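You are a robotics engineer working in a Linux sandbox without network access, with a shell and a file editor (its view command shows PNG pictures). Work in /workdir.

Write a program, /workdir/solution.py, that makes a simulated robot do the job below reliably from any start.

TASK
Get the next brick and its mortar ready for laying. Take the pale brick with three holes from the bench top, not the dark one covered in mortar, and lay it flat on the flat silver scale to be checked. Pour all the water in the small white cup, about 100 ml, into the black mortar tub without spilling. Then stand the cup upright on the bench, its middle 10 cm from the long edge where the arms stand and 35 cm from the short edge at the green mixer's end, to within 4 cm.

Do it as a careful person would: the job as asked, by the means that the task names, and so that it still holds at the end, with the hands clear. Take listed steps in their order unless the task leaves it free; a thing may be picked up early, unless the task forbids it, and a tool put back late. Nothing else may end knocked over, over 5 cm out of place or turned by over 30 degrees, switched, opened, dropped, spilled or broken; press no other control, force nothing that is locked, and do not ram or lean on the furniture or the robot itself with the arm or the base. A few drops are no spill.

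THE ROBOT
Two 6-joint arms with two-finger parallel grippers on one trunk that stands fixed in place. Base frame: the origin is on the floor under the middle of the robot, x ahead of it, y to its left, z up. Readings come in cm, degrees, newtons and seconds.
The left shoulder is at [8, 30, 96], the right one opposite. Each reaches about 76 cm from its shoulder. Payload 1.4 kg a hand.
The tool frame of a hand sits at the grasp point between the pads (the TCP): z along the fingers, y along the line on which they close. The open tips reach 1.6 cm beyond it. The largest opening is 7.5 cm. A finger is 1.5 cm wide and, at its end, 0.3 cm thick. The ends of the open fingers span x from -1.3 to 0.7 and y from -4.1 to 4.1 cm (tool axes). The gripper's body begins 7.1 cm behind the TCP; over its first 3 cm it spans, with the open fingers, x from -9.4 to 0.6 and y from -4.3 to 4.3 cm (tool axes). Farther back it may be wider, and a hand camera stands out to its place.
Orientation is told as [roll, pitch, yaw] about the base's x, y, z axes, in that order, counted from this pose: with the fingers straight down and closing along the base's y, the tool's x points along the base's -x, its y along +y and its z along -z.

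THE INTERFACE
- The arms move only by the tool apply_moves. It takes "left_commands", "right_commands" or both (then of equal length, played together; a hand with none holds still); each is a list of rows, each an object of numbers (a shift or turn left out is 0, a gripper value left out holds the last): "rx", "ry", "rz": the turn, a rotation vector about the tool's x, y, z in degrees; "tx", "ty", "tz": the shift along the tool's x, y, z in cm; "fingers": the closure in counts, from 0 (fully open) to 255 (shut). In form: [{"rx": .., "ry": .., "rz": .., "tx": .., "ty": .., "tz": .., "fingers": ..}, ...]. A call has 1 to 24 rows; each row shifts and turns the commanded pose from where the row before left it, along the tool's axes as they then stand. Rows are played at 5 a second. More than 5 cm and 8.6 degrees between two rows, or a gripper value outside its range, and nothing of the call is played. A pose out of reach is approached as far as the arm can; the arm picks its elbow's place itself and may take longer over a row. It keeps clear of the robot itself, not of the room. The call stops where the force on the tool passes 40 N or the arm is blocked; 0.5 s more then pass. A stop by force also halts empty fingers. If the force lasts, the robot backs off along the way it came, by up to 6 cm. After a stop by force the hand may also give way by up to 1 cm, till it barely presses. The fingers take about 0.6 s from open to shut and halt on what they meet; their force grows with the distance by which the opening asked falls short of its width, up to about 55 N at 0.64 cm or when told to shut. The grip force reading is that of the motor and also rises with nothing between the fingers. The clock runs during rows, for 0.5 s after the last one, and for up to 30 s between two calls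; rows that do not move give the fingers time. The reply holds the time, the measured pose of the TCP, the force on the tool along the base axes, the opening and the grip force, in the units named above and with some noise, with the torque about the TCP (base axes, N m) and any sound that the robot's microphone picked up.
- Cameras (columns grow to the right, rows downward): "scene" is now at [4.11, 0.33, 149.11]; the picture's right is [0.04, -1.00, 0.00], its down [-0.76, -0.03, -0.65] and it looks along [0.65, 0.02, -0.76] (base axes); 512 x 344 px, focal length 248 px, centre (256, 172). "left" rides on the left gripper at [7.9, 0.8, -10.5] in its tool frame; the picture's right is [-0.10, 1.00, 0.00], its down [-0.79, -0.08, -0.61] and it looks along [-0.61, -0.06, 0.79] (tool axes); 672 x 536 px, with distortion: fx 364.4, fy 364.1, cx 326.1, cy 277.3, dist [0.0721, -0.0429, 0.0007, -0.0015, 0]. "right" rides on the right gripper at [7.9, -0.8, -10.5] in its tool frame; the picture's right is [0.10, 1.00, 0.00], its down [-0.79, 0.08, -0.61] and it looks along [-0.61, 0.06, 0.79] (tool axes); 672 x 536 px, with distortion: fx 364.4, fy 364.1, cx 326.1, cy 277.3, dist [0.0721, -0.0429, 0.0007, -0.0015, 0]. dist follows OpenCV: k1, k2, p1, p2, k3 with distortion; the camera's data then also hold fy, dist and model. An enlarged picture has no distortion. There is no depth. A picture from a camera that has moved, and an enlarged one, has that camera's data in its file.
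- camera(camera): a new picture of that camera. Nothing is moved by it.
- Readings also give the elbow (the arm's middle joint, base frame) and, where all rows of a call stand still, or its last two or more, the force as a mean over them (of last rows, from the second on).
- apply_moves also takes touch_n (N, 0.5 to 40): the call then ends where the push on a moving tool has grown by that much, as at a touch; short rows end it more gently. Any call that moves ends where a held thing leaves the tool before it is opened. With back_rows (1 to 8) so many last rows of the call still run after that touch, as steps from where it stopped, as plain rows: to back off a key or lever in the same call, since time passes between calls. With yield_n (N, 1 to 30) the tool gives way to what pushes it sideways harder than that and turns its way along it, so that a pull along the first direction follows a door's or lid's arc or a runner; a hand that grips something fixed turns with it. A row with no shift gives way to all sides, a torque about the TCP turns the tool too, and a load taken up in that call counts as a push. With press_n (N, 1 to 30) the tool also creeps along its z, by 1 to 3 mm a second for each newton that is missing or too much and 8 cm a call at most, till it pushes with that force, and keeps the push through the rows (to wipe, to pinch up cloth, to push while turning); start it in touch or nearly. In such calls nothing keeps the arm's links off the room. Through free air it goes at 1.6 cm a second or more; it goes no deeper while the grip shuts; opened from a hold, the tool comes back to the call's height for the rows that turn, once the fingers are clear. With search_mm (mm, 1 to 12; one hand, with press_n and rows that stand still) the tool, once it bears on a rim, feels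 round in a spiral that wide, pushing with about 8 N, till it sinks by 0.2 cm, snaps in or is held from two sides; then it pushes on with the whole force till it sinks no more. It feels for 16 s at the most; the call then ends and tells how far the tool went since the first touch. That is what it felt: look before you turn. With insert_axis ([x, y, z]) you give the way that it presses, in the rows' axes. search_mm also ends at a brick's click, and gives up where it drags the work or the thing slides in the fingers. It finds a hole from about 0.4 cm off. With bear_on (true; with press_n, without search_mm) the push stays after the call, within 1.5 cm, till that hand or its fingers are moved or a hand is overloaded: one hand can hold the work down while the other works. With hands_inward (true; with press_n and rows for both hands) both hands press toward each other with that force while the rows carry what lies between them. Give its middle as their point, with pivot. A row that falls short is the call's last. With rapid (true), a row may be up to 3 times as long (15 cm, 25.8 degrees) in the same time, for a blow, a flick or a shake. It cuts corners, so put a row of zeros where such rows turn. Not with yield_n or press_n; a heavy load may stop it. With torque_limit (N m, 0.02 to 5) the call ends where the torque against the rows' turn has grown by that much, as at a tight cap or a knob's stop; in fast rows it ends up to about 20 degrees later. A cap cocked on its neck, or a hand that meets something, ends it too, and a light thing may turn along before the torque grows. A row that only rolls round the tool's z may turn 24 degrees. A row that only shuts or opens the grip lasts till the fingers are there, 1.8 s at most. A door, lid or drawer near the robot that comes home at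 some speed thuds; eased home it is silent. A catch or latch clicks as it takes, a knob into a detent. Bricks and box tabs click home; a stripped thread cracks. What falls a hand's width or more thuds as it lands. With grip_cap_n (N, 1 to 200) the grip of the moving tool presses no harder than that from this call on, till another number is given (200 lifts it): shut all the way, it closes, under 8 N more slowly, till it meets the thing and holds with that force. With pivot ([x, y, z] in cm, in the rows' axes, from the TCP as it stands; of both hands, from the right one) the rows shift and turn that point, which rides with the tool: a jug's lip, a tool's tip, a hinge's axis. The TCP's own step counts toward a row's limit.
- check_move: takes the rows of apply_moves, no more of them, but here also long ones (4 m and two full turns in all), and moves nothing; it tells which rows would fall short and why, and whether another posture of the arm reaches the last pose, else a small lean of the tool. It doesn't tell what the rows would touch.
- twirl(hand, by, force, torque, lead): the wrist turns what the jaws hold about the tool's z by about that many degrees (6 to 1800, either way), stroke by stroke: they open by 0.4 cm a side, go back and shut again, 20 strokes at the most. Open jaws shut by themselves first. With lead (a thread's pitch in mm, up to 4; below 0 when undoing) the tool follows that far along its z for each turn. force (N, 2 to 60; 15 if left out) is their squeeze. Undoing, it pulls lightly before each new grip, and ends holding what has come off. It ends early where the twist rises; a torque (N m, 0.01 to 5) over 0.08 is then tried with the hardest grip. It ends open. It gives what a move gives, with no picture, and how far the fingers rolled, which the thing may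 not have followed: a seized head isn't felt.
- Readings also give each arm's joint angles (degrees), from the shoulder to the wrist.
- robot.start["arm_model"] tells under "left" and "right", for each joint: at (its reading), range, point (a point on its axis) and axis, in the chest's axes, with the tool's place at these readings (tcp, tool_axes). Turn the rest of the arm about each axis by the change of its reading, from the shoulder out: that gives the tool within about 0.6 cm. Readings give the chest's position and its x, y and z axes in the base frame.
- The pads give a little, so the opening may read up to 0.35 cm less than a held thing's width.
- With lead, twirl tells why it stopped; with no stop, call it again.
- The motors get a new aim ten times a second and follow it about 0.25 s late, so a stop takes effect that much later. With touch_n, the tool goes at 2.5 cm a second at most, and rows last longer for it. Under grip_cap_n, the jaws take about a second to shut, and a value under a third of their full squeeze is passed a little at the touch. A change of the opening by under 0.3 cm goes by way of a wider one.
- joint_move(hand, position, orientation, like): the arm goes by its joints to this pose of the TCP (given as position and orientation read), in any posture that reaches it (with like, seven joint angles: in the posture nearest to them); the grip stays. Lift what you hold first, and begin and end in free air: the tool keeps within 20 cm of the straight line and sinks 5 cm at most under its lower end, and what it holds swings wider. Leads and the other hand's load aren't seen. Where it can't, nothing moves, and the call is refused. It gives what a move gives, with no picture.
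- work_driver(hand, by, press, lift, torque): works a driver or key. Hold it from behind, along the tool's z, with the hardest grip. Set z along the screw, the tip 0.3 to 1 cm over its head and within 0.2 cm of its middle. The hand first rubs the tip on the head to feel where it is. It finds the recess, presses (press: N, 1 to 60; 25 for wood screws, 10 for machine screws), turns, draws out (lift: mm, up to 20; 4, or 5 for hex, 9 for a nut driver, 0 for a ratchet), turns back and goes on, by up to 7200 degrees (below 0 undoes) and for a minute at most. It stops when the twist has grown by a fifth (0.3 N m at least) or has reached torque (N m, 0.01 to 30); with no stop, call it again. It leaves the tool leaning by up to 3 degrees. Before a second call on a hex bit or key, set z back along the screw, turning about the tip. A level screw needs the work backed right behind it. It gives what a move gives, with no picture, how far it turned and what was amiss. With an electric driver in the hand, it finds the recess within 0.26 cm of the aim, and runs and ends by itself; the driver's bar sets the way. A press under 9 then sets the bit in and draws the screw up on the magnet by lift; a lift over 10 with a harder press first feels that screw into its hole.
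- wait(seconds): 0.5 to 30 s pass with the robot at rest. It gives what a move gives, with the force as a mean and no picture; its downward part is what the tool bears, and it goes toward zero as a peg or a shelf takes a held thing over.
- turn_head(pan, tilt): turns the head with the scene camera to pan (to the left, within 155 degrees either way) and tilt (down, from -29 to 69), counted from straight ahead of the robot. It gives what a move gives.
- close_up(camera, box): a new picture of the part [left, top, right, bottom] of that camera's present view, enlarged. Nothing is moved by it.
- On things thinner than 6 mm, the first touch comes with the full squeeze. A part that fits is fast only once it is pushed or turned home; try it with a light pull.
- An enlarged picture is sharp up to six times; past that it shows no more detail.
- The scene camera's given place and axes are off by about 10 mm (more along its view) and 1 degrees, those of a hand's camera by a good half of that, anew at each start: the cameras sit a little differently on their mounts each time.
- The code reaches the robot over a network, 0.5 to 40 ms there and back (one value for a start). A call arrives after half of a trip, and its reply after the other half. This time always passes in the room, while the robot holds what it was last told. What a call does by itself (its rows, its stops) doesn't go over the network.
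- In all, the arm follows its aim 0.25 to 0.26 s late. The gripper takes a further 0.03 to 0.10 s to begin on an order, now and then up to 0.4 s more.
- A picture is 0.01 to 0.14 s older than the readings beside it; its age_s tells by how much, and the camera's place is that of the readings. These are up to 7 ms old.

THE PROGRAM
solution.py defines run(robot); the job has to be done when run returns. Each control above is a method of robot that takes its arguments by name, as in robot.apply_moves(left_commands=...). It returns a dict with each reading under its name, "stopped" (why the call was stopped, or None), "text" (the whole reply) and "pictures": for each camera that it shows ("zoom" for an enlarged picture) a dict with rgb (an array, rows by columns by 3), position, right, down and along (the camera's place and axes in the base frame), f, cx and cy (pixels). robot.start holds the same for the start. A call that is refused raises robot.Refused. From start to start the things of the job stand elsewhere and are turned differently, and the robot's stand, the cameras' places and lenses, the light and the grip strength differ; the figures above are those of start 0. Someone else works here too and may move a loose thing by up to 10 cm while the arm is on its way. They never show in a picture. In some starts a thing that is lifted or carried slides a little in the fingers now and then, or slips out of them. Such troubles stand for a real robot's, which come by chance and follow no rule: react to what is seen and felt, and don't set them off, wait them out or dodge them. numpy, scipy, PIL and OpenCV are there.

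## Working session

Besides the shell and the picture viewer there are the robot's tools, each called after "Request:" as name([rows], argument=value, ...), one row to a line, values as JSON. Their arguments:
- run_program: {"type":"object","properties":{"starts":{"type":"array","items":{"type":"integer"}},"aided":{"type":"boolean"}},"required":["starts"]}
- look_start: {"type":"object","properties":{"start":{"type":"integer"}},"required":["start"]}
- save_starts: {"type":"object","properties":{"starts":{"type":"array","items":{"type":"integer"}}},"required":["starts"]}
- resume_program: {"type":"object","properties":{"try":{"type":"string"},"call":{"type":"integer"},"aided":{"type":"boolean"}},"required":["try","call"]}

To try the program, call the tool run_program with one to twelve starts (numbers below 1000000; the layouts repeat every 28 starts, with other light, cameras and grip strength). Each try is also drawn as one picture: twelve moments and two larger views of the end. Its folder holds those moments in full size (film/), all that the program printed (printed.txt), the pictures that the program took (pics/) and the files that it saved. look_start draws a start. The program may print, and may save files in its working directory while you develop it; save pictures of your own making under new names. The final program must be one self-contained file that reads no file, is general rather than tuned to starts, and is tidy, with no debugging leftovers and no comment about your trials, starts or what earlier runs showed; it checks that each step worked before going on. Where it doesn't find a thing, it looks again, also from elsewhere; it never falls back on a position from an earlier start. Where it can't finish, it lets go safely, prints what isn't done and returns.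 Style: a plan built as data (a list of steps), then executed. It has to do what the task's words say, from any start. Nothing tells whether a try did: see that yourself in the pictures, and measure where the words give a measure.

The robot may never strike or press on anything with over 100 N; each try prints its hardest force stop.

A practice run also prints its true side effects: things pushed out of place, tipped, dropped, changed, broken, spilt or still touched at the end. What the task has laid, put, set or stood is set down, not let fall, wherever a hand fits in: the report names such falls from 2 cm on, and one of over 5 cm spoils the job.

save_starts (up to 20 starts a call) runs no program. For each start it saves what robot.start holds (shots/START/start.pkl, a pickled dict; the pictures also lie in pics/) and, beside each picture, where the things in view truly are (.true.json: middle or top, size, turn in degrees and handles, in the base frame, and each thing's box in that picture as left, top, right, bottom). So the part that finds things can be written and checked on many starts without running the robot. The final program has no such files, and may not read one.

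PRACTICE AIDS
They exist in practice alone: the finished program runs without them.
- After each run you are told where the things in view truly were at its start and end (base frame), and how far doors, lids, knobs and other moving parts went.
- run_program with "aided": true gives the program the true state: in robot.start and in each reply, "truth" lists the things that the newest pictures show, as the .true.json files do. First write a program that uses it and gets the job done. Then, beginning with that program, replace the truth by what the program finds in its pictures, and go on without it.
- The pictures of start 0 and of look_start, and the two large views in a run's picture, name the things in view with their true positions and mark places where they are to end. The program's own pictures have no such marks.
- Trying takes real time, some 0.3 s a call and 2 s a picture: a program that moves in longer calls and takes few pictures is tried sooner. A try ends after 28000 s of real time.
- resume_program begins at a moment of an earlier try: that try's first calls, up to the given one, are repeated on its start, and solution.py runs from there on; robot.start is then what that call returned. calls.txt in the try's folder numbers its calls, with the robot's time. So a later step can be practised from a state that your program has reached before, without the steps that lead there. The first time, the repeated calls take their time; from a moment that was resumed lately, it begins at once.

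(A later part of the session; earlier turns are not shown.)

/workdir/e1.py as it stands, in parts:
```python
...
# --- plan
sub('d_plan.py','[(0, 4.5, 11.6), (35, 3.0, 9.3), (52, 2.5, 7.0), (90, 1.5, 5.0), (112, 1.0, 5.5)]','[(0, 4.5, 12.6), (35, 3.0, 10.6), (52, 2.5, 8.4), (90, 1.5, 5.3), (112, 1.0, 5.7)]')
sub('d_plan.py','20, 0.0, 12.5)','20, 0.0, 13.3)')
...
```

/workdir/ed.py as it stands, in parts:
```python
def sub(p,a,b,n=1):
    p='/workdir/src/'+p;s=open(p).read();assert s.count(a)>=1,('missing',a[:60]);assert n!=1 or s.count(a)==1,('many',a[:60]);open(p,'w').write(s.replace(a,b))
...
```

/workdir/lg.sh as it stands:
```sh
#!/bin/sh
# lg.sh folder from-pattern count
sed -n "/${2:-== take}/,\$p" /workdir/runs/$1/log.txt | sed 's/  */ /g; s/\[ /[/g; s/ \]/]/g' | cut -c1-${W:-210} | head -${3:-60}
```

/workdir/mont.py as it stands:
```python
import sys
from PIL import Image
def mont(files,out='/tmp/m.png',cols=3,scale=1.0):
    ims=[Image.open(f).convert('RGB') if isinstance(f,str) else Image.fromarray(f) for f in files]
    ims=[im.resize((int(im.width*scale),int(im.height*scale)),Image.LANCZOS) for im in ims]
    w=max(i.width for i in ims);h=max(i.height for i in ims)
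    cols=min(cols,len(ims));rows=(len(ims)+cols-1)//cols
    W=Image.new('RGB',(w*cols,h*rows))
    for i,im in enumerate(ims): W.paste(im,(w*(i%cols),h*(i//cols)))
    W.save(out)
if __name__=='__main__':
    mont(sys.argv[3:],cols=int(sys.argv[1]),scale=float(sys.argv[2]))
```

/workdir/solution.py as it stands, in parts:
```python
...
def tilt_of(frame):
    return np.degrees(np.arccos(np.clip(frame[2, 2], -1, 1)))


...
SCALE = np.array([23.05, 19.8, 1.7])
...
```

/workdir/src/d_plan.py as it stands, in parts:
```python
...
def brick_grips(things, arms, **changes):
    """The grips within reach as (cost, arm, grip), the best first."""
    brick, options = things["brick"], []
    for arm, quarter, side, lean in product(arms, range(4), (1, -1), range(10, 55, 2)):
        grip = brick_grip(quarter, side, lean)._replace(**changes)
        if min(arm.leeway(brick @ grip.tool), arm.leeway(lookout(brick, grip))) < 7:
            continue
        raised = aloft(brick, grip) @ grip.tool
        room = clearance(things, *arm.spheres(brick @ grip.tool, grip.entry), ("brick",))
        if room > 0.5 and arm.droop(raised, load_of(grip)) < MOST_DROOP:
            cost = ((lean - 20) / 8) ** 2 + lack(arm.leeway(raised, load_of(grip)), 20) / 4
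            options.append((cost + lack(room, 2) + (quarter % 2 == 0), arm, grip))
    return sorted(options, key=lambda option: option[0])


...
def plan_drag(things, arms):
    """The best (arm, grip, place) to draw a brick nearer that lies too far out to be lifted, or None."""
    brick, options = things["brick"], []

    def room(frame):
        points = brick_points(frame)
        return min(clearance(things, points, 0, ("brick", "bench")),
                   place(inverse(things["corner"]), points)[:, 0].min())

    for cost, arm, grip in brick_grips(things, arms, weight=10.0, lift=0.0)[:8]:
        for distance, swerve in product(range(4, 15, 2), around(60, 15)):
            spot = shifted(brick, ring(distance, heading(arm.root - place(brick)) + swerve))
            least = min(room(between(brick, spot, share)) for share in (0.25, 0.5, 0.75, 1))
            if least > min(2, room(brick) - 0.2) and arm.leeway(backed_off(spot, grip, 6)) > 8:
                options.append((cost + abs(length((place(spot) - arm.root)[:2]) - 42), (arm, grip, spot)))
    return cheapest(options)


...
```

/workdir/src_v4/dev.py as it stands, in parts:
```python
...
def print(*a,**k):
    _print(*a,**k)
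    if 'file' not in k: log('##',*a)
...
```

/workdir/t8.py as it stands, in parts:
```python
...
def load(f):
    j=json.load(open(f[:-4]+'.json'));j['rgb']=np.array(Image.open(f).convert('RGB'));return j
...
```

Request:
run_program(starts=[208,209,210,211,212,213,214,215,216,217,218,219])

```text
start 208: the program ran to its end; ended at 194 s after 126 calls; force stops 0; side effects: none; picture: runs/051_start208/film.png
truly, at the start (base frame, cm): chipped brick middle [52.1, -33.2, 90.8], turned -91.0 degrees; kitchen scale middle [56.0, -11.7, 88.9], turned -90.0 degrees; dosing cup middle [43.6, 20.5, 92.3], turned 97.0 degrees; mortar tub middle [60.0, 8.3, 92.8], turned -90.0 degrees; bench front strip top [50.5, -23.0, 88.0], turned -90.0 degrees; top tool chest drawer middle [55.2, 16.5, 64.6], slid to 0.0 (shut 0.0, open 37.5)
truly, at the end (base frame, cm): chipped brick middle [55.5, -11.8, 92.6], turned -90.0 degrees; kitchen scale middle [56.0, -11.7, 88.9], turned -90.0 degrees; dosing cup middle [48.0, 24.4, 92.3], turned 104.0 degrees; mortar tub middle [60.0, 8.3, 92.8], turned -90.0 degrees; bench front strip top [50.5, -23.0, 88.0], turned -90.0 degrees; gauging trowel middle [48.0, -75.5, 90.8], turned -90.0 degrees
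truly, parts that move: top tool chest drawer slides from 0 (shut) to 375 (open) mm: 0 at the start, 0 to 0 on the way, 0 at the end; kitchen scale tare button slides from 0 (shut) to 2 (open) mm: -0 at the start, -0 to -0 on the way, -0 at the end; belt direction switch turns from -35 (shut) to 35 (open) degrees: -35 at the start, -35 to -35 on the way, -35 at the end; belt speed switch turns from -35 (shut) to 35 (open) degrees: -35 at the start, -35 to -35 on the way, -35 at the end; emergency stop slides from 0 (shut) to 7 (open) mm: 0 at the start, 0 to 0 on the way, 0 at the end; feed power switch turns from 0 (shut) to 90 (open) degrees: 90 at the start, 90 to 90 on the way, 90 at the end; belt start button slides from 0 (shut) to 4 (open) mm: -0 at the start, -0 to -0 on the way, -0 at the end; belt stop button slides from 0 (shut) to 4 (open) mm: -0 at the start, -0 to -0 on the way, -0 at the end
All done.

start 209: the program ran to its end; ended at 207 s after 140 calls; force stops 0; side effects: none; picture: runs/051_start209/film.png
truly, at the start (base frame, cm): chipped brick middle [51.6, -47.1, 90.8], turned 3.0 degrees; kitchen scale middle [56.0, -23.5, 88.9], turned -90.0 degrees; dosing cup middle [44.5, -3.9, 92.3], turned 52.0 degrees; mortar tub middle [60.0, -3.5, 92.8], turned -90.0 degrees; bench front strip top [50.5, -33.0, 88.0], turned -90.0 degrees; gauging trowel middle [48.0, -85.5, 90.8], turned -90.0 degrees; top tool chest drawer middle [55.2, 6.5, 64.6], slid to 0.0 (shut 0.0, open 37.5)
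truly, at the end (base frame, cm): chipped brick middle [56.1, -23.2, 92.6], turned -30.0 degrees; kitchen scale middle [56.0, -23.5, 88.9], turned -90.0 degrees; dosing cup middle [47.8, 14.5, 92.3], turned 73.0 degrees; mortar tub middle [60.0, -3.5, 92.8], turned -90.0 degrees; bench front strip top [50.5, -33.0, 88.0], turned -90.0 degrees; gauging trowel middle [48.0, -85.5, 90.8], turned -90.0 degrees; kitchen scale tare button middle [47.3, -30.0, 89.9], slid to -0.0 (shut 0.0, open 0.2)
truly, parts that move: top tool chest drawer slides from 0 (shut) to 375 (open) mm: 0 at the start, 0 to 0 on the way, 0 at the end; mixer switch turns from -60 (shut) to 60 (open) degrees: -60 at the start, -60 to -60 on the way, -60 at the end; kitchen scale tare button slides from 0 (shut) to 2 (open) mm: -0 at the start, -0 to -0 on the way, -0 at the end; belt direction switch turns from -35 (shut) to 35 (open) degrees: -35 at the start, -35 to -35 on the way, -35 at the end; belt speed switch turns from -35 (shut) to 35 (open) degrees: -35 at the start, -35 to -35 on the way, -35 at the end; emergency stop slides from 0 (shut) to 7 (open) mm: 0 at the start, 0 to 0 on the way, 0 at the end; feed power switch turns from 0 (shut) to 90 (open) degrees: 90 at the start, 90 to 90 on the way, 90 at the end; belt start button slides from 0 (shut) to 4 (open) mm: -0 at the start, -0 to -0 on the way, -0 at the end
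All done.

start 210: the program ran to its end; ended at 192 s after 135 calls; force stops 0; side effects: none; picture: runs/051_start210/film.png
truly, at the start (base frame, cm): chipped brick middle [45.5, -40.2, 90.8], turned -148.0 degrees; kitchen scale middle [51.0, -18.6, 88.9], turned -90.0 degrees; dosing cup middle [39.8, 3.8, 92.3], turned -165.0 degrees; mortar tub middle [55.0, 1.4, 92.8], turned -90.0 degrees; bench front strip top [45.5, -28.0, 88.0], turned -90.0 degrees; gauging trowel middle [43.0, -80.5, 90.8], turned -90.0 degrees; top tool chest drawer middle [50.2, 11.5, 64.6], slid to 0.0 (shut 0.0, open 37.5); belt start button middle [65.4, -60.6, 94.3], slid to -0.0 (shut 0.0, open 0.4); belt stop button middle [65.4, -67.2, 94.3], slid to -0.0 (shut 0.0, open 0.4); belt direction switch middle [71.7, -60.6, 94.4], turned to -35.0 degrees (shut -35.0, open 35.0); belt speed switch middle [71.7, -67.2, 94.4], turned to -35.0 degrees (shut -35.0, open 35.0); measuring jug middle [68.0, 9.5, 95.2], turned 90.0 degrees; wire brush middle [61.5, -86.0, 90.0], turned -90.0 degrees
truly, at the end (base frame, cm): chipped brick middle [50.5, -18.3, 92.6], turned -90.0 degrees; kitchen scale middle [51.0, -18.6, 88.9], turned -90.0 degrees; dosing cup middle [43.1, 19.3, 92.3], turned -143.0 degrees; mortar tub middle [55.0, 1.4, 92.8], turned -90.0 degrees; bench front strip top [45.5, -28.0, 88.0], turned -90.0 degrees; gauging trowel middle [43.0, -80.5, 90.8], turned -90.0 degrees; kitchen scale tare button middle [42.3, -25.1, 89.9], slid to -0.0 (shut 0.0, open 0.2); belt start button middle [65.4, -60.6, 94.3], slid to -0.0 (shut 0.0, open 0.4)
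truly, parts that move: top tool chest drawer slides from 0 (shut) to 375 (open) mm: 0 at the start, 0 to 0 on the way, 0 at the end; belt start button slides from 0 (shut) to 4 (open) mm: -0 at the start, -0 to -0 on the way, -0 at the end; belt stop button slides from 0 (shut) to 4 (open) mm: -0 at the start, -0 to -0 on the way, -0 at the end; belt direction switch turns from -35 (shut) to 35 (open) degrees: -35 at the start, -35 to -35 on the way, -35 at the end; belt speed switch turns from -35 (shut) to 35 (open) degrees: -35 at the start, -35 to -35 on the way, -35 at the end; mixer switch turns from -60 (shut) to 60 (open) degrees: -60 at the start, -60 to -60 on the way, -60 at the end; kitchen scale tare button slides from 0 (shut) to 2 (open) mm: -0 at the start, -0 to -0 on the way, -0 at the end; emergency stop slides from 0 (shut) to 7 (open) mm: 0 at the start, 0 to 0 on the way, 0 at the end
All done.

start 211: the program ran to its end; ended at 204 s after 138 calls; force stops 0; side effects: none; picture: runs/051_start211/film.png
truly, at the start (base frame, cm): chipped brick middle [44.5, -52.8, 90.8], turned -115.0 degrees; kitchen scale middle [56.0, -29.6, 88.9], turned -90.0 degrees; dosing cup middle [42.5, 1.0, 92.3], turned 75.0 degrees; mortar tub middle [60.0, -9.6, 92.8], turned -90.0 degrees; bench front strip top [50.5, -28.0, 88.0], turned -90.0 degrees; gauging trowel middle [48.0, -80.5, 90.8], turned -90.0 degrees; kitchen scale tare button middle [47.3, -36.1, 89.9], slid to -0.0 (shut 0.0, open 0.2); top tool chest drawer middle [55.2, 11.5, 64.6], slid to 0.0 (shut 0.0, open 37.5)
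truly, at the end (base frame, cm): chipped brick middle [56.0, -29.6, 92.6], turned -91.0 degrees; kitchen scale middle [56.0, -29.6, 88.9], turned -90.0 degrees; dosing cup middle [45.9, 19.9, 92.3], turned 86.0 degrees; mortar tub middle [60.0, -9.6, 92.8], turned -90.0 degrees; bench front strip top [50.5, -28.0, 88.0], turned -90.0 degrees; gauging trowel middle [48.0, -80.5, 90.8], turned -90.0 degrees; kitchen scale tare button middle [47.3, -36.1, 89.9], slid to -0.0 (shut 0.0, open 0.2)
truly, parts that move: kitchen scale tare button slides from 0 (shut) to 2 (open) mm: -0 at the start, -0 to -0 on the way, -0 at the end; top tool chest drawer slides from 0 (shut) to 375 (open) mm: 0 at the start, 0 to 0 on the way, 0 at the end; mixer switch turns from -60 (shut) to 60 (open) degrees: -60 at the start, -60 to -60 on the way, -60 at the end; belt start button slides from 0 (shut) to 4 (open) mm: -0 at the start, -0 to -0 on the way, -0 at the end; belt stop button slides from 0 (shut) to 4 (open) mm: -0 at the start, -0 to -0 on the way, -0 at the end; belt direction switch turns from -35 (shut) to 35 (open) degrees: -35 at the start, -35 to -35 on the way, -35 at the end; belt speed switch turns from -35 (shut) to 35 (open) degrees: -35 at the start, -35 to -35 on the way, -35 at the end; emergency stop slides from 0 (shut) to 7 (open) mm: 0 at the start, 0 to 0 on the way, 0 at the end
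All done.

start 212: the program ran to its end; ended at 226 s after 140 calls; force stops 0; side effects: none; picture: runs/051_start212/film.png
truly, at the start (base frame, cm): chipped brick middle [55.2, -26.7, 90.8], turned 92.0 degrees; kitchen scale middle [55.0, -2.4, 88.9], turned -92.0 degrees; dosing cup middle [46.7, 17.1, 92.3], turned -74.0 degrees; mortar tub middle [60.0, 17.5, 92.8], turned -90.0 degrees; bench front strip top [50.5, -8.0, 88.0], turned -90.0 degrees; kitchen scale tare button middle [46.1, -8.5, 89.9], slid to -0.0 (shut 0.0, open 0.2); gauging trowel middle [48.0, -60.5, 90.8], turned -90.0 degrees; top tool chest drawer middle [55.2, 31.5, 64.6], slid to 0.0 (shut 0.0, open 37.5); measuring jug middle [73.0, 25.6, 95.2], turned 90.0 degrees; belt stop button middle [70.4, -47.2, 94.3], slid to -0.0 (shut 0.0, open 0.4); second tool chest drawer middle [55.2, 31.5, 51.0], slid to 0.0 (shut 0.0, open 37.5)
truly, at the end (base frame, cm): chipped brick middle [53.1, -3.2, 92.6], turned 109.0 degrees; kitchen scale middle [55.0, -2.4, 88.9], turned -92.0 degrees; dosing cup middle [47.8, 40.3, 92.3], turned -43.0 degrees; mortar tub middle [60.0, 17.5, 92.8], turned -90.0 degrees; bench front strip top [50.5, -8.0, 88.0], turned -90.0 degrees; gauging trowel middle [48.0, -60.5, 90.8], turned -90.0 degrees
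truly, parts that move: kitchen scale tare button slides from 0 (shut) to 2 (open) mm: -0 at the start, -0 to -0 on the way, -0 at the end; top tool chest drawer slides from 0 (shut) to 375 (open) mm: 0 at the start, 0 to 0 on the way, 0 at the end; belt stop button slides from 0 (shut) to 4 (open) mm: -0 at the start, -0 to -0 on the way, -0 at the end; second tool chest drawer slides from 0 (shut) to 375 (open) mm: 0 at the start, 0 to 0 on the way, 0 at the end; belt start button slides from 0 (shut) to 4 (open) mm: -0 at the start, -0 to -0 on the way, -0 at the end; belt direction switch turns from -35 (shut) to 35 (open) degrees: -35 at the start, -35 to -35 on the way, -35 at the end; belt speed switch turns from -35 (shut) to 35 (open) degrees: -35 at the start, -35 to -35 on the way, -35 at the end; emergency stop slides from 0 (shut) to 7 (open) mm: 0 at the start, 0 to 0 on the way, 0 at the end
lay the pale brick flat on the scale: the brick is no longer where it was seen
All done.

start 213: the program ran to its end; ended at 187 s after 126 calls; force stops 0; side effects: none; picture: runs/051_start213/film.png
truly, at the start (base frame, cm): chipped brick middle [56.0, -33.4, 90.8], turned -2.0 degrees; kitchen scale middle [53.8, -12.9, 88.9], turned -67.0 degrees; dosing cup middle [43.0, 10.0, 92.3], turned 90.0 degrees; mortar tub middle [60.0, 11.1, 92.8], turned -90.0 degrees; bench front strip top [50.5, -28.0, 88.0], turned -90.0 degrees; top tool chest drawer middle [55.2, 11.5, 64.6], slid to 0.0 (shut 0.0, open 37.5); measuring jug middle [73.0, 19.1, 95.2], turned 90.0 degrees
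truly, at the end (base frame, cm): chipped brick middle [55.0, -13.4, 92.6], turned -7.0 degrees; kitchen scale middle [53.8, -12.9, 88.9], turned -67.0 degrees; dosing cup middle [48.0, 19.1, 92.3], turned 106.0 degrees; mortar tub middle [60.0, 11.1, 92.8], turned -90.0 degrees; bench front strip top [50.5, -28.0, 88.0], turned -90.0 degrees; gauging trowel middle [48.0, -80.5, 90.8], turned -90.0 degrees
truly, parts that move: top tool chest drawer slides from 0 (shut) to 375 (open) mm: 0 at the start, 0 to 0 on the way, 0 at the end; mixer switch turns from -60 (shut) to 60 (open) degrees: -60 at the start, -60 to -60 on the way, -60 at the end; kitchen scale tare button slides from 0 (shut) to 2 (open) mm: -0 at the start, -0 to -0 on the way, -0 at the end; belt start button slides from 0 (shut) to 4 (open) mm: -0 at the start, -0 to -0 on the way, -0 at the end; belt direction switch turns from -35 (shut) to 35 (open) degrees: -35 at the start, -35 to -35 on the way, -35 at the end; belt stop button slides from 0 (shut) to 4 (open) mm: -0 at the start, -0 to -0 on the way, -0 at the end; belt speed switch turns from -35 (shut) to 35 (open) degrees: -35 at the start, -35 to -35 on the way, -35 at the end; emergency stop slides from 0 (shut) to 7 (open) mm: 0 at the start, 0 to 0 on the way, 0 at the end
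All done.

start 214: the program ran to its end; ended at 191 s after 130 calls; force stops 0; side effects: none; picture: runs/051_start214/film.png
truly, at the start (base frame, cm): chipped brick middle [55.2, -38.2, 90.8], turned -61.0 degrees; kitchen scale middle [56.0, -15.0, 88.9], turned -90.0 degrees; dosing cup middle [45.7, 9.6, 92.3], turned -81.0 degrees; mortar tub middle [60.0, 5.0, 92.8], turned -90.0 degrees; bench front strip top [50.5, -28.0, 88.0], turned -90.0 degrees; gauging trowel middle [48.0, -80.5, 90.8], turned -90.0 degrees; top tool chest drawer middle [55.2, 11.5, 64.6], slid to 0.0 (shut 0.0, open 37.5)
truly, at the end (base frame, cm): chipped brick middle [56.2, -15.8, 92.6], turned -50.0 degrees; kitchen scale middle [56.0, -15.0, 88.9], turned -90.0 degrees; dosing cup middle [47.2, 20.0, 92.3], turned -67.0 degrees; mortar tub middle [60.0, 5.0, 92.8], turned -90.0 degrees; bench front strip top [50.5, -28.0, 88.0], turned -90.0 degrees; gauging trowel middle [48.0, -80.5, 90.8], turned -90.0 degrees
truly, parts that move: top tool chest drawer slides from 0 (shut) to 375 (open) mm: 0 at the start, 0 to 0 on the way, 0 at the end; kitchen scale tare button slides from 0 (shut) to 2 (open) mm: -0 at the start, -0 to -0 on the way, -0 at the end; belt direction switch turns from -35 (shut) to 35 (open) degrees: -35 at the start, -35 to -35 on the way, -35 at the end; belt speed switch turns from -35 (shut) to 35 (open) degrees: -35 at the start, -35 to -35 on the way, -35 at the end; emergency stop slides from 0 (shut) to 7 (open) mm: 0 at the start, 0 to 0 on the way, 0 at the end; feed power switch turns from 0 (shut) to 90 (open) degrees: 90 at the start, 90 to 90 on the way, 90 at the end; second tool chest drawer slides from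 0 (shut) to 375 (open) mm: 0 at the start, 0 to 0 on the way, 0 at the end; mixer switch turns from -60 (shut) to 60 (open) degrees: -60 at the start, -60 to -60 on the way, -60 at the end
All done.

start 215: the program ran to its end; ended at 196 s after 132 calls; force stops 0; side effects: none; picture: runs/051_start215/film.png
truly, at the start (base frame, cm): chipped brick middle [49.3, -34.0, 90.8], turned 91.0 degrees; kitchen scale middle [52.6, -8.1, 88.9], turned 173.0 degrees; dosing cup middle [42.9, 18.4, 92.3], turned 29.0 degrees; mortar tub middle [60.0, 14.1, 92.8], turned -90.0 degrees; bench front strip top [50.5, -18.0, 88.0], turned -90.0 degrees; top tool chest drawer middle [55.2, 21.5, 64.6], slid to 0.0 (shut 0.0, open 37.5); gauging trowel middle [48.0, -70.5, 90.8], turned -90.0 degrees; measuring jug middle [73.0, 22.2, 95.2], turned 90.0 degrees
truly, at the end (base frame, cm): chipped brick middle [52.6, -9.0, 92.6], turned 73.0 degrees; kitchen scale middle [52.6, -8.1, 88.9], turned 173.0 degrees; dosing cup middle [47.5, 30.1, 92.3], turned 48.0 degrees; mortar tub middle [60.0, 14.1, 92.8], turned -90.0 degrees; gauging trowel middle [48.0, -70.5, 90.8], turned -90.0 degrees
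truly, parts that move: top tool chest drawer slides from 0 (shut) to 375 (open) mm: 0 at the start, 0 to 0 on the way, 0 at the end; belt direction switch turns from -35 (shut) to 35 (open) degrees: -35 at the start, -35 to -35 on the way, -35 at the end; belt speed switch turns from -35 (shut) to 35 (open) degrees: -35 at the start, -35 to -35 on the way, -35 at the end; kitchen scale tare button slides from 0 (shut) to 2 (open) mm: -0 at the start, -0 to -0 on the way, -0 at the end; emergency stop slides from 0 (shut) to 7 (open) mm: 0 at the start, 0 to 0 on the way, 0 at the end; feed power switch turns from 0 (shut) to 90 (open) degrees: 90 at the start, 90 to 90 on the way, 90 at the end; belt stop button slides from 0 (shut) to 4 (open) mm: -0 at the start, -0 to -0 on the way, -0 at the end; belt start button slides from 0 (shut) to 4 (open) mm: -0 at the start, -0 to -0 on the way, -0 at the end
All done.

start 216: the program ran to its end; ended at 198 s after 135 calls; force stops 0; side effects: none; picture: runs/051_start216/film.png
truly, at the start (base frame, cm): chipped brick middle [54.6, -41.6, 90.8], turned -157.0 degrees; kitchen scale middle [56.2, -18.7, 88.9], turned -166.0 degrees; dosing cup middle [45.0, 5.4, 92.3], turned -90.0 degrees; mortar tub middle [60.0, 7.4, 92.8], turned -90.0 degrees; bench front strip top [50.5, -33.0, 88.0], turned -90.0 degrees; gauging trowel middle [48.0, -85.5, 90.8], turned -90.0 degrees; top tool chest drawer middle [55.2, 6.5, 64.6], slid to 0.0 (shut 0.0, open 37.5)
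truly, at the end (base frame, cm): chipped brick middle [56.4, -18.3, 92.6], turned -167.0 degrees; kitchen scale middle [56.2, -18.7, 88.9], turned -166.0 degrees; dosing cup middle [47.9, 14.4, 92.3], turned -77.0 degrees; mortar tub middle [60.0, 7.4, 92.8], turned -90.0 degrees; bench front strip top [50.5, -33.0, 88.0], turned -90.0 degrees; gauging trowel middle [48.0, -85.5, 90.8], turned -90.0 degrees
truly, parts that move: top tool chest drawer slides from 0 (shut) to 375 (open) mm: 0 at the start, 0 to 0 on the way, 0 at the end; mixer switch turns from -60 (shut) to 60 (open) degrees: -60 at the start, -60 to -60 on the way, -60 at the end; kitchen scale tare button slides from 0 (shut) to 2 (open) mm: -0 at the start, -0 to -0 on the way, -0 at the end; belt direction switch turns from -35 (shut) to 35 (open) degrees: -35 at the start, -35 to -35 on the way, -35 at the end; belt speed switch turns from -35 (shut) to 35 (open) degrees: -35 at the start, -35 to -35 on the way, -35 at the end; emergency stop slides from 0 (shut) to 7 (open) mm: 0 at the start, 0 to 0 on the way, 0 at the end; second tool chest drawer slides from 0 (shut) to 375 (open) mm: 0 at the start, 0 to 0 on the way, 0 at the end; mixer paddle turns from 0 (shut) to 360 (open) degrees: -0 at the start, -0 to -0 on the way, -0 at the end
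All done.

start 217: the program ran to its end; ended at 201 s after 139 calls; force stops 0; side effects: none; picture: runs/051_start217/film.png
truly, at the start (base frame, cm): chipped brick middle [53.1, -43.1, 90.8], turned -168.0 degrees; kitchen scale middle [51.9, -21.8, 88.9], turned 89.0 degrees; dosing cup middle [43.3, 0.2, 92.3], turned -86.0 degrees; mortar tub middle [60.0, 0.9, 92.8], turned -90.0 degrees; bench front strip top [50.5, -28.0, 88.0], turned -90.0 degrees; gauging trowel middle [48.0, -80.5, 90.8], turned -90.0 degrees; top tool chest drawer middle [55.2, 11.5, 64.6], slid to 0.0 (shut 0.0, open 37.5); belt start button middle [70.4, -60.6, 94.3], slid to -0.0 (shut 0.0, open 0.4); belt stop button middle [70.4, -67.2, 94.3], slid to -0.0 (shut 0.0, open 0.4)
truly, at the end (base frame, cm): chipped brick middle [50.7, -22.0, 92.6], turned 168.0 degrees; kitchen scale middle [51.9, -21.8, 88.9], turned 89.0 degrees; dosing cup middle [47.0, 20.4, 92.3], turned -61.0 degrees; mortar tub middle [60.0, 0.9, 92.8], turned -90.0 degrees; gauging trowel middle [48.0, -80.5, 90.8], turned -90.0 degrees
truly, parts that move: top tool chest drawer slides from 0 (shut) to 375 (open) mm: 0 at the start, 0 to 0 on the way, 0 at the end; belt start button slides from 0 (shut) to 4 (open) mm: -0 at the start, -0 to -0 on the way, -0 at the end; belt stop button slides from 0 (shut) to 4 (open) mm: -0 at the start, -0 to -0 on the way, -0 at the end; kitchen scale tare button slides from 0 (shut) to 2 (open) mm: -0 at the start, -0 to -0 on the way, -0 at the end; belt direction switch turns from -35 (shut) to 35 (open) degrees: -35 at the start, -35 to -35 on the way, -35 at the end; belt speed switch turns from -35 (shut) to 35 (open) degrees: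 -35 at the start, -35 to -35 on the way, -35 at the end; emergency stop slides from 0 (shut) to 7 (open) mm: 0 at the start, 0 to 0 on the way, 0 at the end; feed power switch turns from 0 (shut) to 90 (open) degrees: 90 at the start, 90 to 90 on the way, 90 at the end
All done.

start 218: the program ran to its end; ended at 201 s after 137 calls; force stops 0; side effects: none; picture: runs/051_start218/film.png
truly, at the start (base frame, cm): chipped brick middle [42.8, -46.7, 90.8], turned 93.0 degrees; kitchen scale middle [56.0, -25.1, 88.9], turned -90.0 degrees; dosing cup middle [42.2, -7.8, 92.3], turned -7.0 degrees; mortar tub middle [60.0, -5.1, 92.8], turned -90.0 degrees; bench front strip top [50.5, -23.0, 88.0], turned -90.0 degrees; gauging trowel middle [48.0, -75.5, 90.8], turned -90.0 degrees; top tool chest drawer middle [55.2, 16.5, 64.6], slid to 0.0 (shut 0.0, open 37.5)
truly, at the end (base frame, cm): chipped brick middle [56.7, -25.3, 92.6], turned 90.0 degrees; kitchen scale middle [56.0, -25.1, 88.9], turned -90.0 degrees; dosing cup middle [47.2, 25.3, 92.3], turned 32.0 degrees; mortar tub middle [60.0, -5.1, 92.8], turned -90.0 degrees; bench front strip top [50.5, -23.0, 88.0], turned -90.0 degrees; gauging trowel middle [48.0, -75.5, 90.8], turned -90.0 degrees; kitchen scale tare button middle [47.3, -31.6, 89.9], slid to -0.0 (shut 0.0, open 0.2)
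truly, parts that move: top tool chest drawer slides from 0 (shut) to 375 (open) mm: 0 at the start, 0 to 0 on the way, 0 at the end; kitchen scale tare button slides from 0 (shut) to 2 (open) mm: -0 at the start, -0 to -0 on the way, -0 at the end; belt start button slides from 0 (shut) to 4 (open) mm: -0 at the start, -0 to -0 on the way, -0 at the end; belt stop button slides from 0 (shut) to 4 (open) mm: -0 at the start, -0 to -0 on the way, -0 at the end; belt direction switch turns from -35 (shut) to 35 (open) degrees: -35 at the start, -35 to -35 on the way, -35 at the end; belt speed switch turns from -35 (shut) to 35 (open) degrees: -35 at the start, -35 to -35 on the way, -35 at the end; emergency stop slides from 0 (shut) to 7 (open) mm: 0 at the start, 0 to 0 on the way, 0 at the end; feed power switch turns from 0 (shut) to 90 (open) degrees: 90 at the start, 90 to 90 on the way, 90 at the end
All done.

start 219: the program ran to its end; ended at 209 s after 142 calls; force stops 0; side effects: none; picture: runs/051_start219/film.png
truly, at the start (base frame, cm): chipped brick middle [58.6, -32.8, 90.8], turned 25.0 degrees; kitchen scale middle [56.0, -13.3, 88.9], turned -90.0 degrees; dosing cup middle [45.0, 4.7, 92.3], turned -90.0 degrees; mortar tub middle [60.0, 6.7, 92.8], turned -90.0 degrees; bench front strip top [50.5, -33.0, 88.0], turned -90.0 degrees; top tool chest drawer middle [55.2, 6.5, 64.6], slid to 0.0 (shut 0.0, open 37.5)
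truly, at the end (base frame, cm): chipped brick middle [54.1, -11.4, 92.6], turned 1.0 degrees; kitchen scale middle [56.0, -13.3, 88.9], turned -90.0 degrees; dosing cup middle [47.2, 14.9, 92.3], turned -75.0 degrees; mortar tub middle [60.0, 6.7, 92.8], turned -90.0 degrees; bench front strip top [50.5, -33.0, 88.0], turned -90.0 degrees; gauging trowel middle [48.0, -85.5, 90.8], turned -90.0 degrees
truly, parts that move: top tool chest drawer slides from 0 (shut) to 375 (open) mm: 0 at the start, 0 to 0 on the way, 0 at the end; mixer switch turns from -60 (shut) to 60 (open) degrees: -60 at the start, -60 to -60 on the way, -60 at the end; kitchen scale tare button slides from 0 (shut) to 2 (open) mm: -0 at the start, -0 to -0 on the way, -0 at the end; belt direction switch turns from -35 (shut) to 35 (open) degrees: -35 at the start, -35 to -35 on the way, -35 at the end; emergency stop slides from 0 (shut) to 7 (open) mm: 0 at the start, 0 to 0 on the way, 0 at the end; second tool chest drawer slides from 0 (shut) to 375 (open) mm: 0 at the start, 0 to 0 on the way, 0 at the end; mixer paddle turns from 0 (shut) to 360 (open) degrees: -0 at the start, -0 to -0 on the way, -0 at the end; mixer head slides from 0 (shut) to 170 (open) mm: 0 at the start, 0 to 0 on the way, 0 at the end
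All done.
```

```bash
cd /workdir && python3 - <<'E'
from ed import *
sub('d_plan.py','''    brick, options = things["brick"], []

    def room(frame):''','''    brick, options = things["brick"], []
    lift = SCALE[2] if tilt_of(brick) > 2.5 else 0.0

    def room(frame):''')
sub('d_plan.py','weight=10.0, lift=0.0)[:8]','weight=10.0, lift=lift)[:8]')
E
./build.sh final; cp solution.py final_v3.py; cat ends.py; cat rim.py | head -30; python3 ends.py runs/051_*; for r in runs/051_*; do echo $r $(grep -cE "SLID brick" $r/log.txt) $(grep -cE "SLID cup" $r/log.txt) $(grep -c '!!' $r/log.txt) $(grep -c "== take" $r/log.txt); done
```

```text
import glob,sys
from mont import mont
fs=[]
for d in sys.argv[1:]:
    z=sorted(glob.glob(f'{d}/pics/*zoom.png'));fs+=[z[-3],z[-1]]
mont(fs,cols=4,scale=.7)
import re,sys,glob,numpy as np
for f in sys.argv[1:]:
    out=[]
    for l in open(f+'/log.txt'):
        m=re.search(r'TRUE cup \[([-\d.]+), ([-\d.]+), ([-\d.]+)\] yaw \S+ tilt (\d+)',l)
        if m:
            z,t=float(m[3]),int(m[4])
            if t>18:
                a=np.radians(t);out.append(f"{t}:{min(z-4.3*np.cos(a)-2.58*np.sin(a),z+4.3*np.cos(a)-3.23*np.sin(a))-97.5:.1f}")
    if out: print(f[5:],' '.join(out))
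runs/051_start208 0 1 0 2
runs/051_start209 1 2 0 2
runs/051_start210 0 1 0 2
runs/051_start211 0 1 0 2
runs/051_start212 0 0 0 3
runs/051_start213 0 0 0 2
runs/051_start214 0 0 0 2
runs/051_start215 0 0 0 2
runs/051_start216 1 1 0 2
runs/051_start217 0 1 0 2
runs/051_start218 0 0 0 2
runs/051_start219 0 1 0 2
```

View /tmp/m.png

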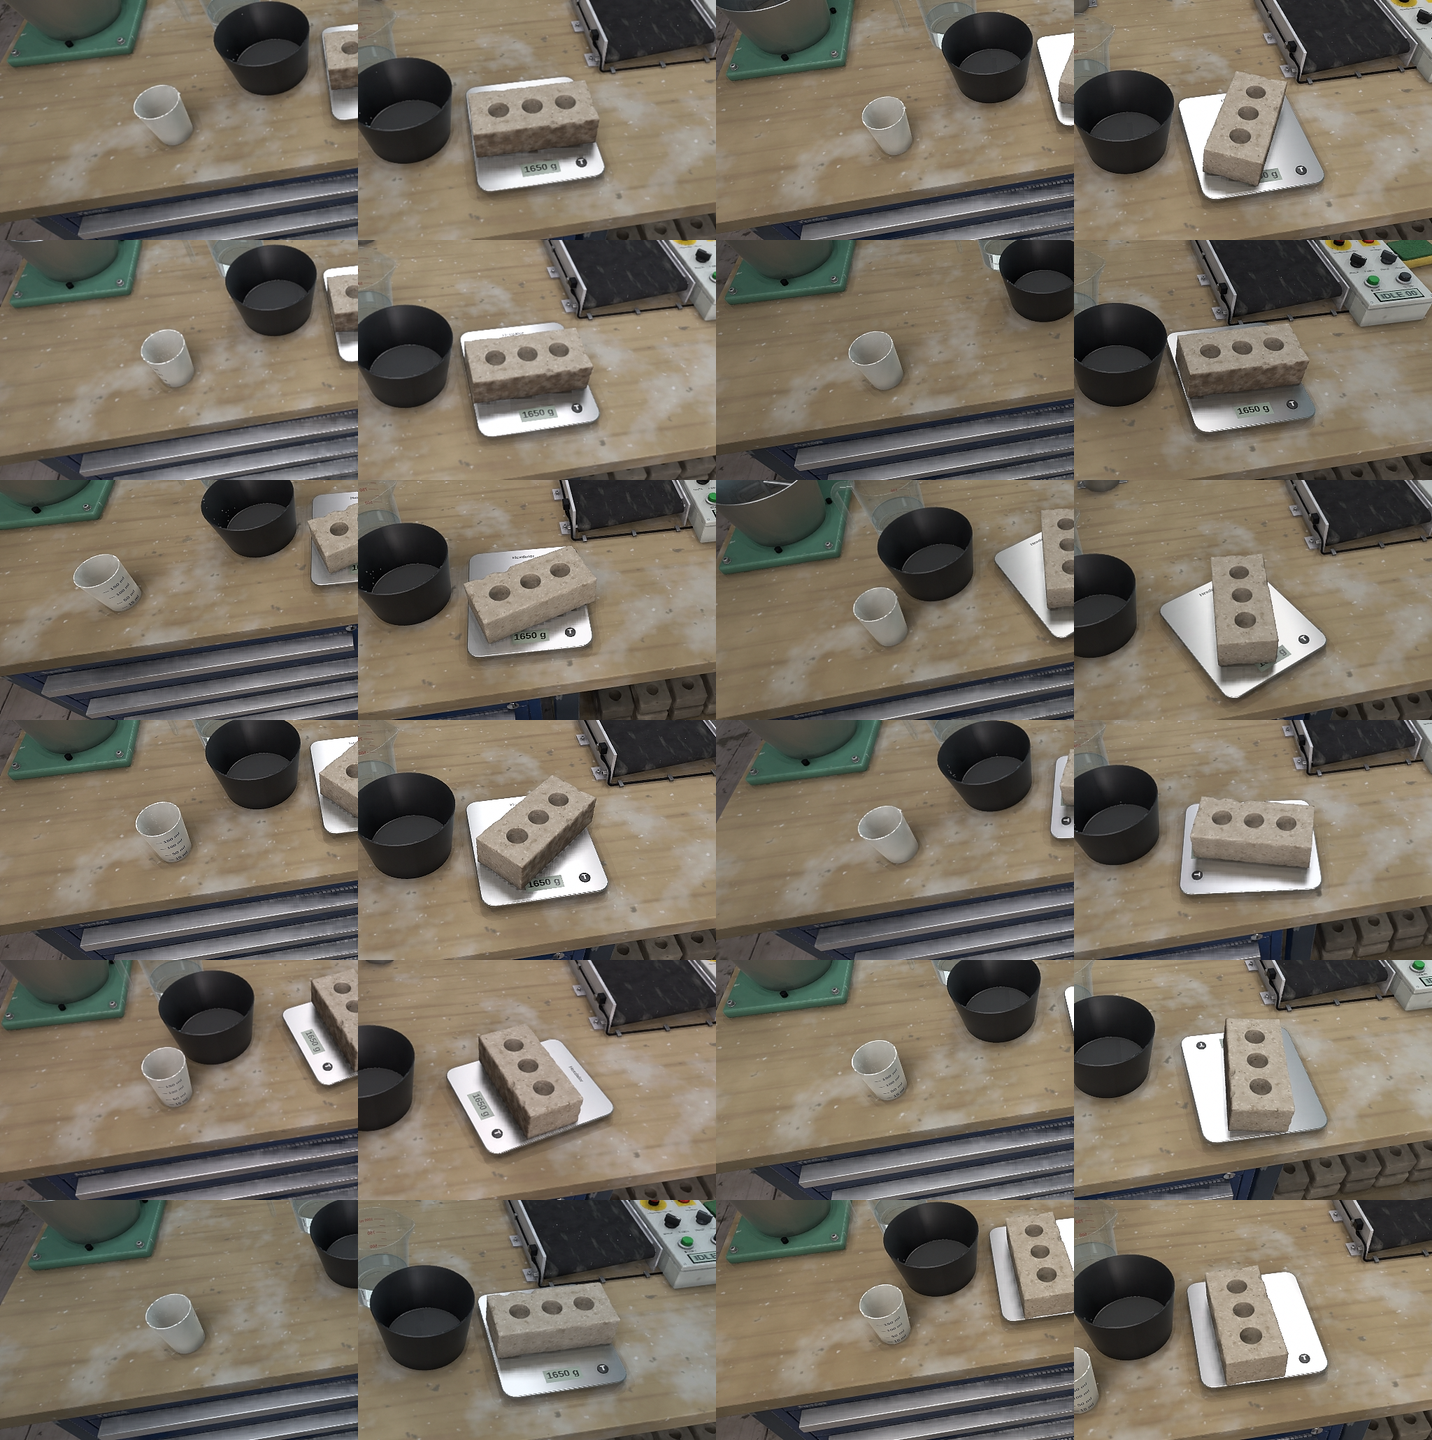

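```bash
cd /workdir && W=190 ./lg.sh 051_start212 "== take" 900 | grep -E "==|##|!!|glance|SLID" | head -40; ls runs/051_start212/pics | tail -32 | tr '\n' ' '
```

```text
== take brick right w2.1 [-2.65 0.17 5.1] lean 30.0 roll 0.0 [55.13 -26.57 88.] yaw 92.0 up [0. 0.]
## lay the pale brick flat on the scale: the brick is no longer where it was seen
== release False [53.58 -27. 95.47] yaw 91.5 up [0. -0.3]
 glance brick True [49.51 -26.6 88.] yaw 97.6 up [0. 0.]
 glance scale True [54.96 -2.33 88.] yaw -2.1 up [0. 0.]
== take brick right w2.1 [-2.65 0.17 5.1] lean 30.0 roll 0.0 [49.51 -26.6 88.] yaw 97.6 up [0. 0.]
 glance tub True [59.94 17.59 88.] yaw 0.0 up [0. 0.]
 glance scale True [54.97 -2.32 88.] yaw -2.2 up [0. 0.]
 glance scale True [54.94 -2.37 88.] yaw -2.3 up [0. 0.]
== put [52.53 -3.43 89.7] yaw 107.8 up [0. 0.]
== release True [53.04 -3.06 90.49] yaw 108.1 up [-0.4 -0.5]
 glance brick True [53.17 -3.13 89.7] yaw 108.9 up [0. 0.]
 glance scale True [54.95 -2.34 88.] yaw -2.2 up [0. 0.]
 glance cup True [46.71 17.2 88.] yaw 0.0 up [0. 0.]
 glance tub True [59.95 17.6 88.] yaw 0.0 up [0. 0.]
== take cup left w6.1 [0. 0. 5.7] lean 60.0 roll 0.0 [46.71 17.2 88.] yaw -17.4 up [0. 0.]
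 glance tub True [59.95 17.6 88.] yaw 0.0 up [0. 0.]
== way plan_pour Pour(yaw=np.float64(-32.9348435858077), toward=np.float64(-87.9348435858077), aside=array([0., -0., -0.]))
 glance tub True [59.95 17.6 88.] yaw 0.0 up [0. 0.]
 glance tub True [59.96 17.6 88.] yaw 0.0 up [0. 0.]
== way plan_stand [47.55 39.91 88.] yaw 13.4 up [0. 0.]
== put [47.55 39.91 88.] yaw 13.4 up [0. 0.]
== release True [47.82 40.16 87.94] yaw 13.7 up [-2.1 -0.6]
 glance cup True [47.83 40.35 88.] yaw 13.7 up [0. 0.]
 glance brick True [53.16 -3.14 89.7] yaw 108.8 up [0. 0.]
 glance scale True [54.95 -2.34 88.] yaw -2.2 up [0. 0.]
## All done.
122_left.json 122_left.png 124_left.json 124_left.png 125_zoom.json 125_zoom.png 128_left.json 128_left.png 129_zoom.json 129_zoom.png 131_left.json 131_left.png 134_left.json 134_left.png 136_left.json 136_left.png 140_left.json 140_left.png 142_left.json 142_left.png 144_left.json 144_left.png 146_left.json 146_left.png 149_left.json 149_left.png 164_zoom.json 164_zoom.png 165_zoom.json 165_zoom.png 166_zoom.json 166_zoom.png 
```

```bash
cd /workdir && P=runs/051_start212/pics; python3 mont.py 3 0.7 $P/128_left.png $P/131_left.png $P/134_left.png $P/136_left.png $P/140_left.png $P/164_zoom.png
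```

```text
(no output)
```

View /tmp/m.png

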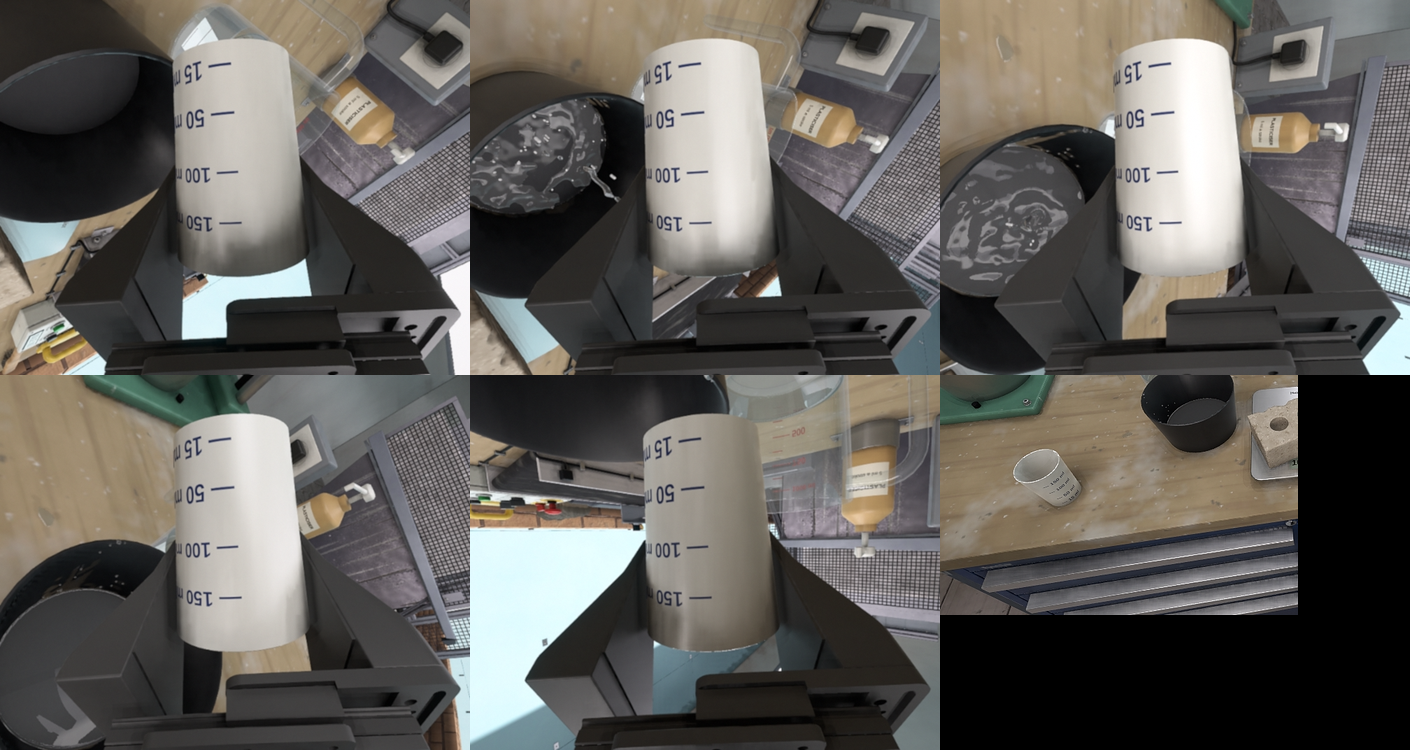

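```bash
cd /workdir && cat > wet.py <<'E'
import glob,sys,json,numpy as np
from mont import mont
fs=[]
for d in sys.argv[1:]:
    al=sorted(glob.glob(f'{d}/pics/*.png'))
    z=[i for i,f in enumerate(al) if 'zoom' in f]
    i=z[-4]
    hand=[f for f in al[i+1:] if 'zoom' not in f]
    # pick by camera roll
    t=[abs(json.load(open(f[:-3]+'json'))['right'][2]) for f in hand]
    k=int(np.argmax(t))
    fs+=[hand[k-1],hand[k]]
mont(fs,cols=4,scale=.52)
E
python3 wet.py runs/051_start20[89] runs/051_start21[013456]; python3 -c "
import json,glob
f=sorted(glob.glob('shots/*/pics/*scene.true.json')+glob.glob('shots/*/*scene.true.json'))[0]
d=json.load(open(f))
for t in (d if isinstance(d,list) else d.get('things',d)):
    if 'cup' in t['name'] or 'tub' in t['name']: print(t)
"
```

```text
{'name': 'dosing cup', 'centre': [43.6, 12.2, 92.3], 'size': [6.6, 6.4, 8.5], 'yaw': -92.0, 'tilt': 0, 'foot_top_z': [88.0, 96.5], 'box': [207, 178, 232, 212]}
{'name': 'mortar tub', 'centre': [60.0, 12.6, 92.8], 'size': [16.4, 16.0, 9.5], 'yaw': -90.0, 'tilt': 0, 'foot_top_z': [88.0, 97.5], 'box': [198, 126, 251, 179]}
```

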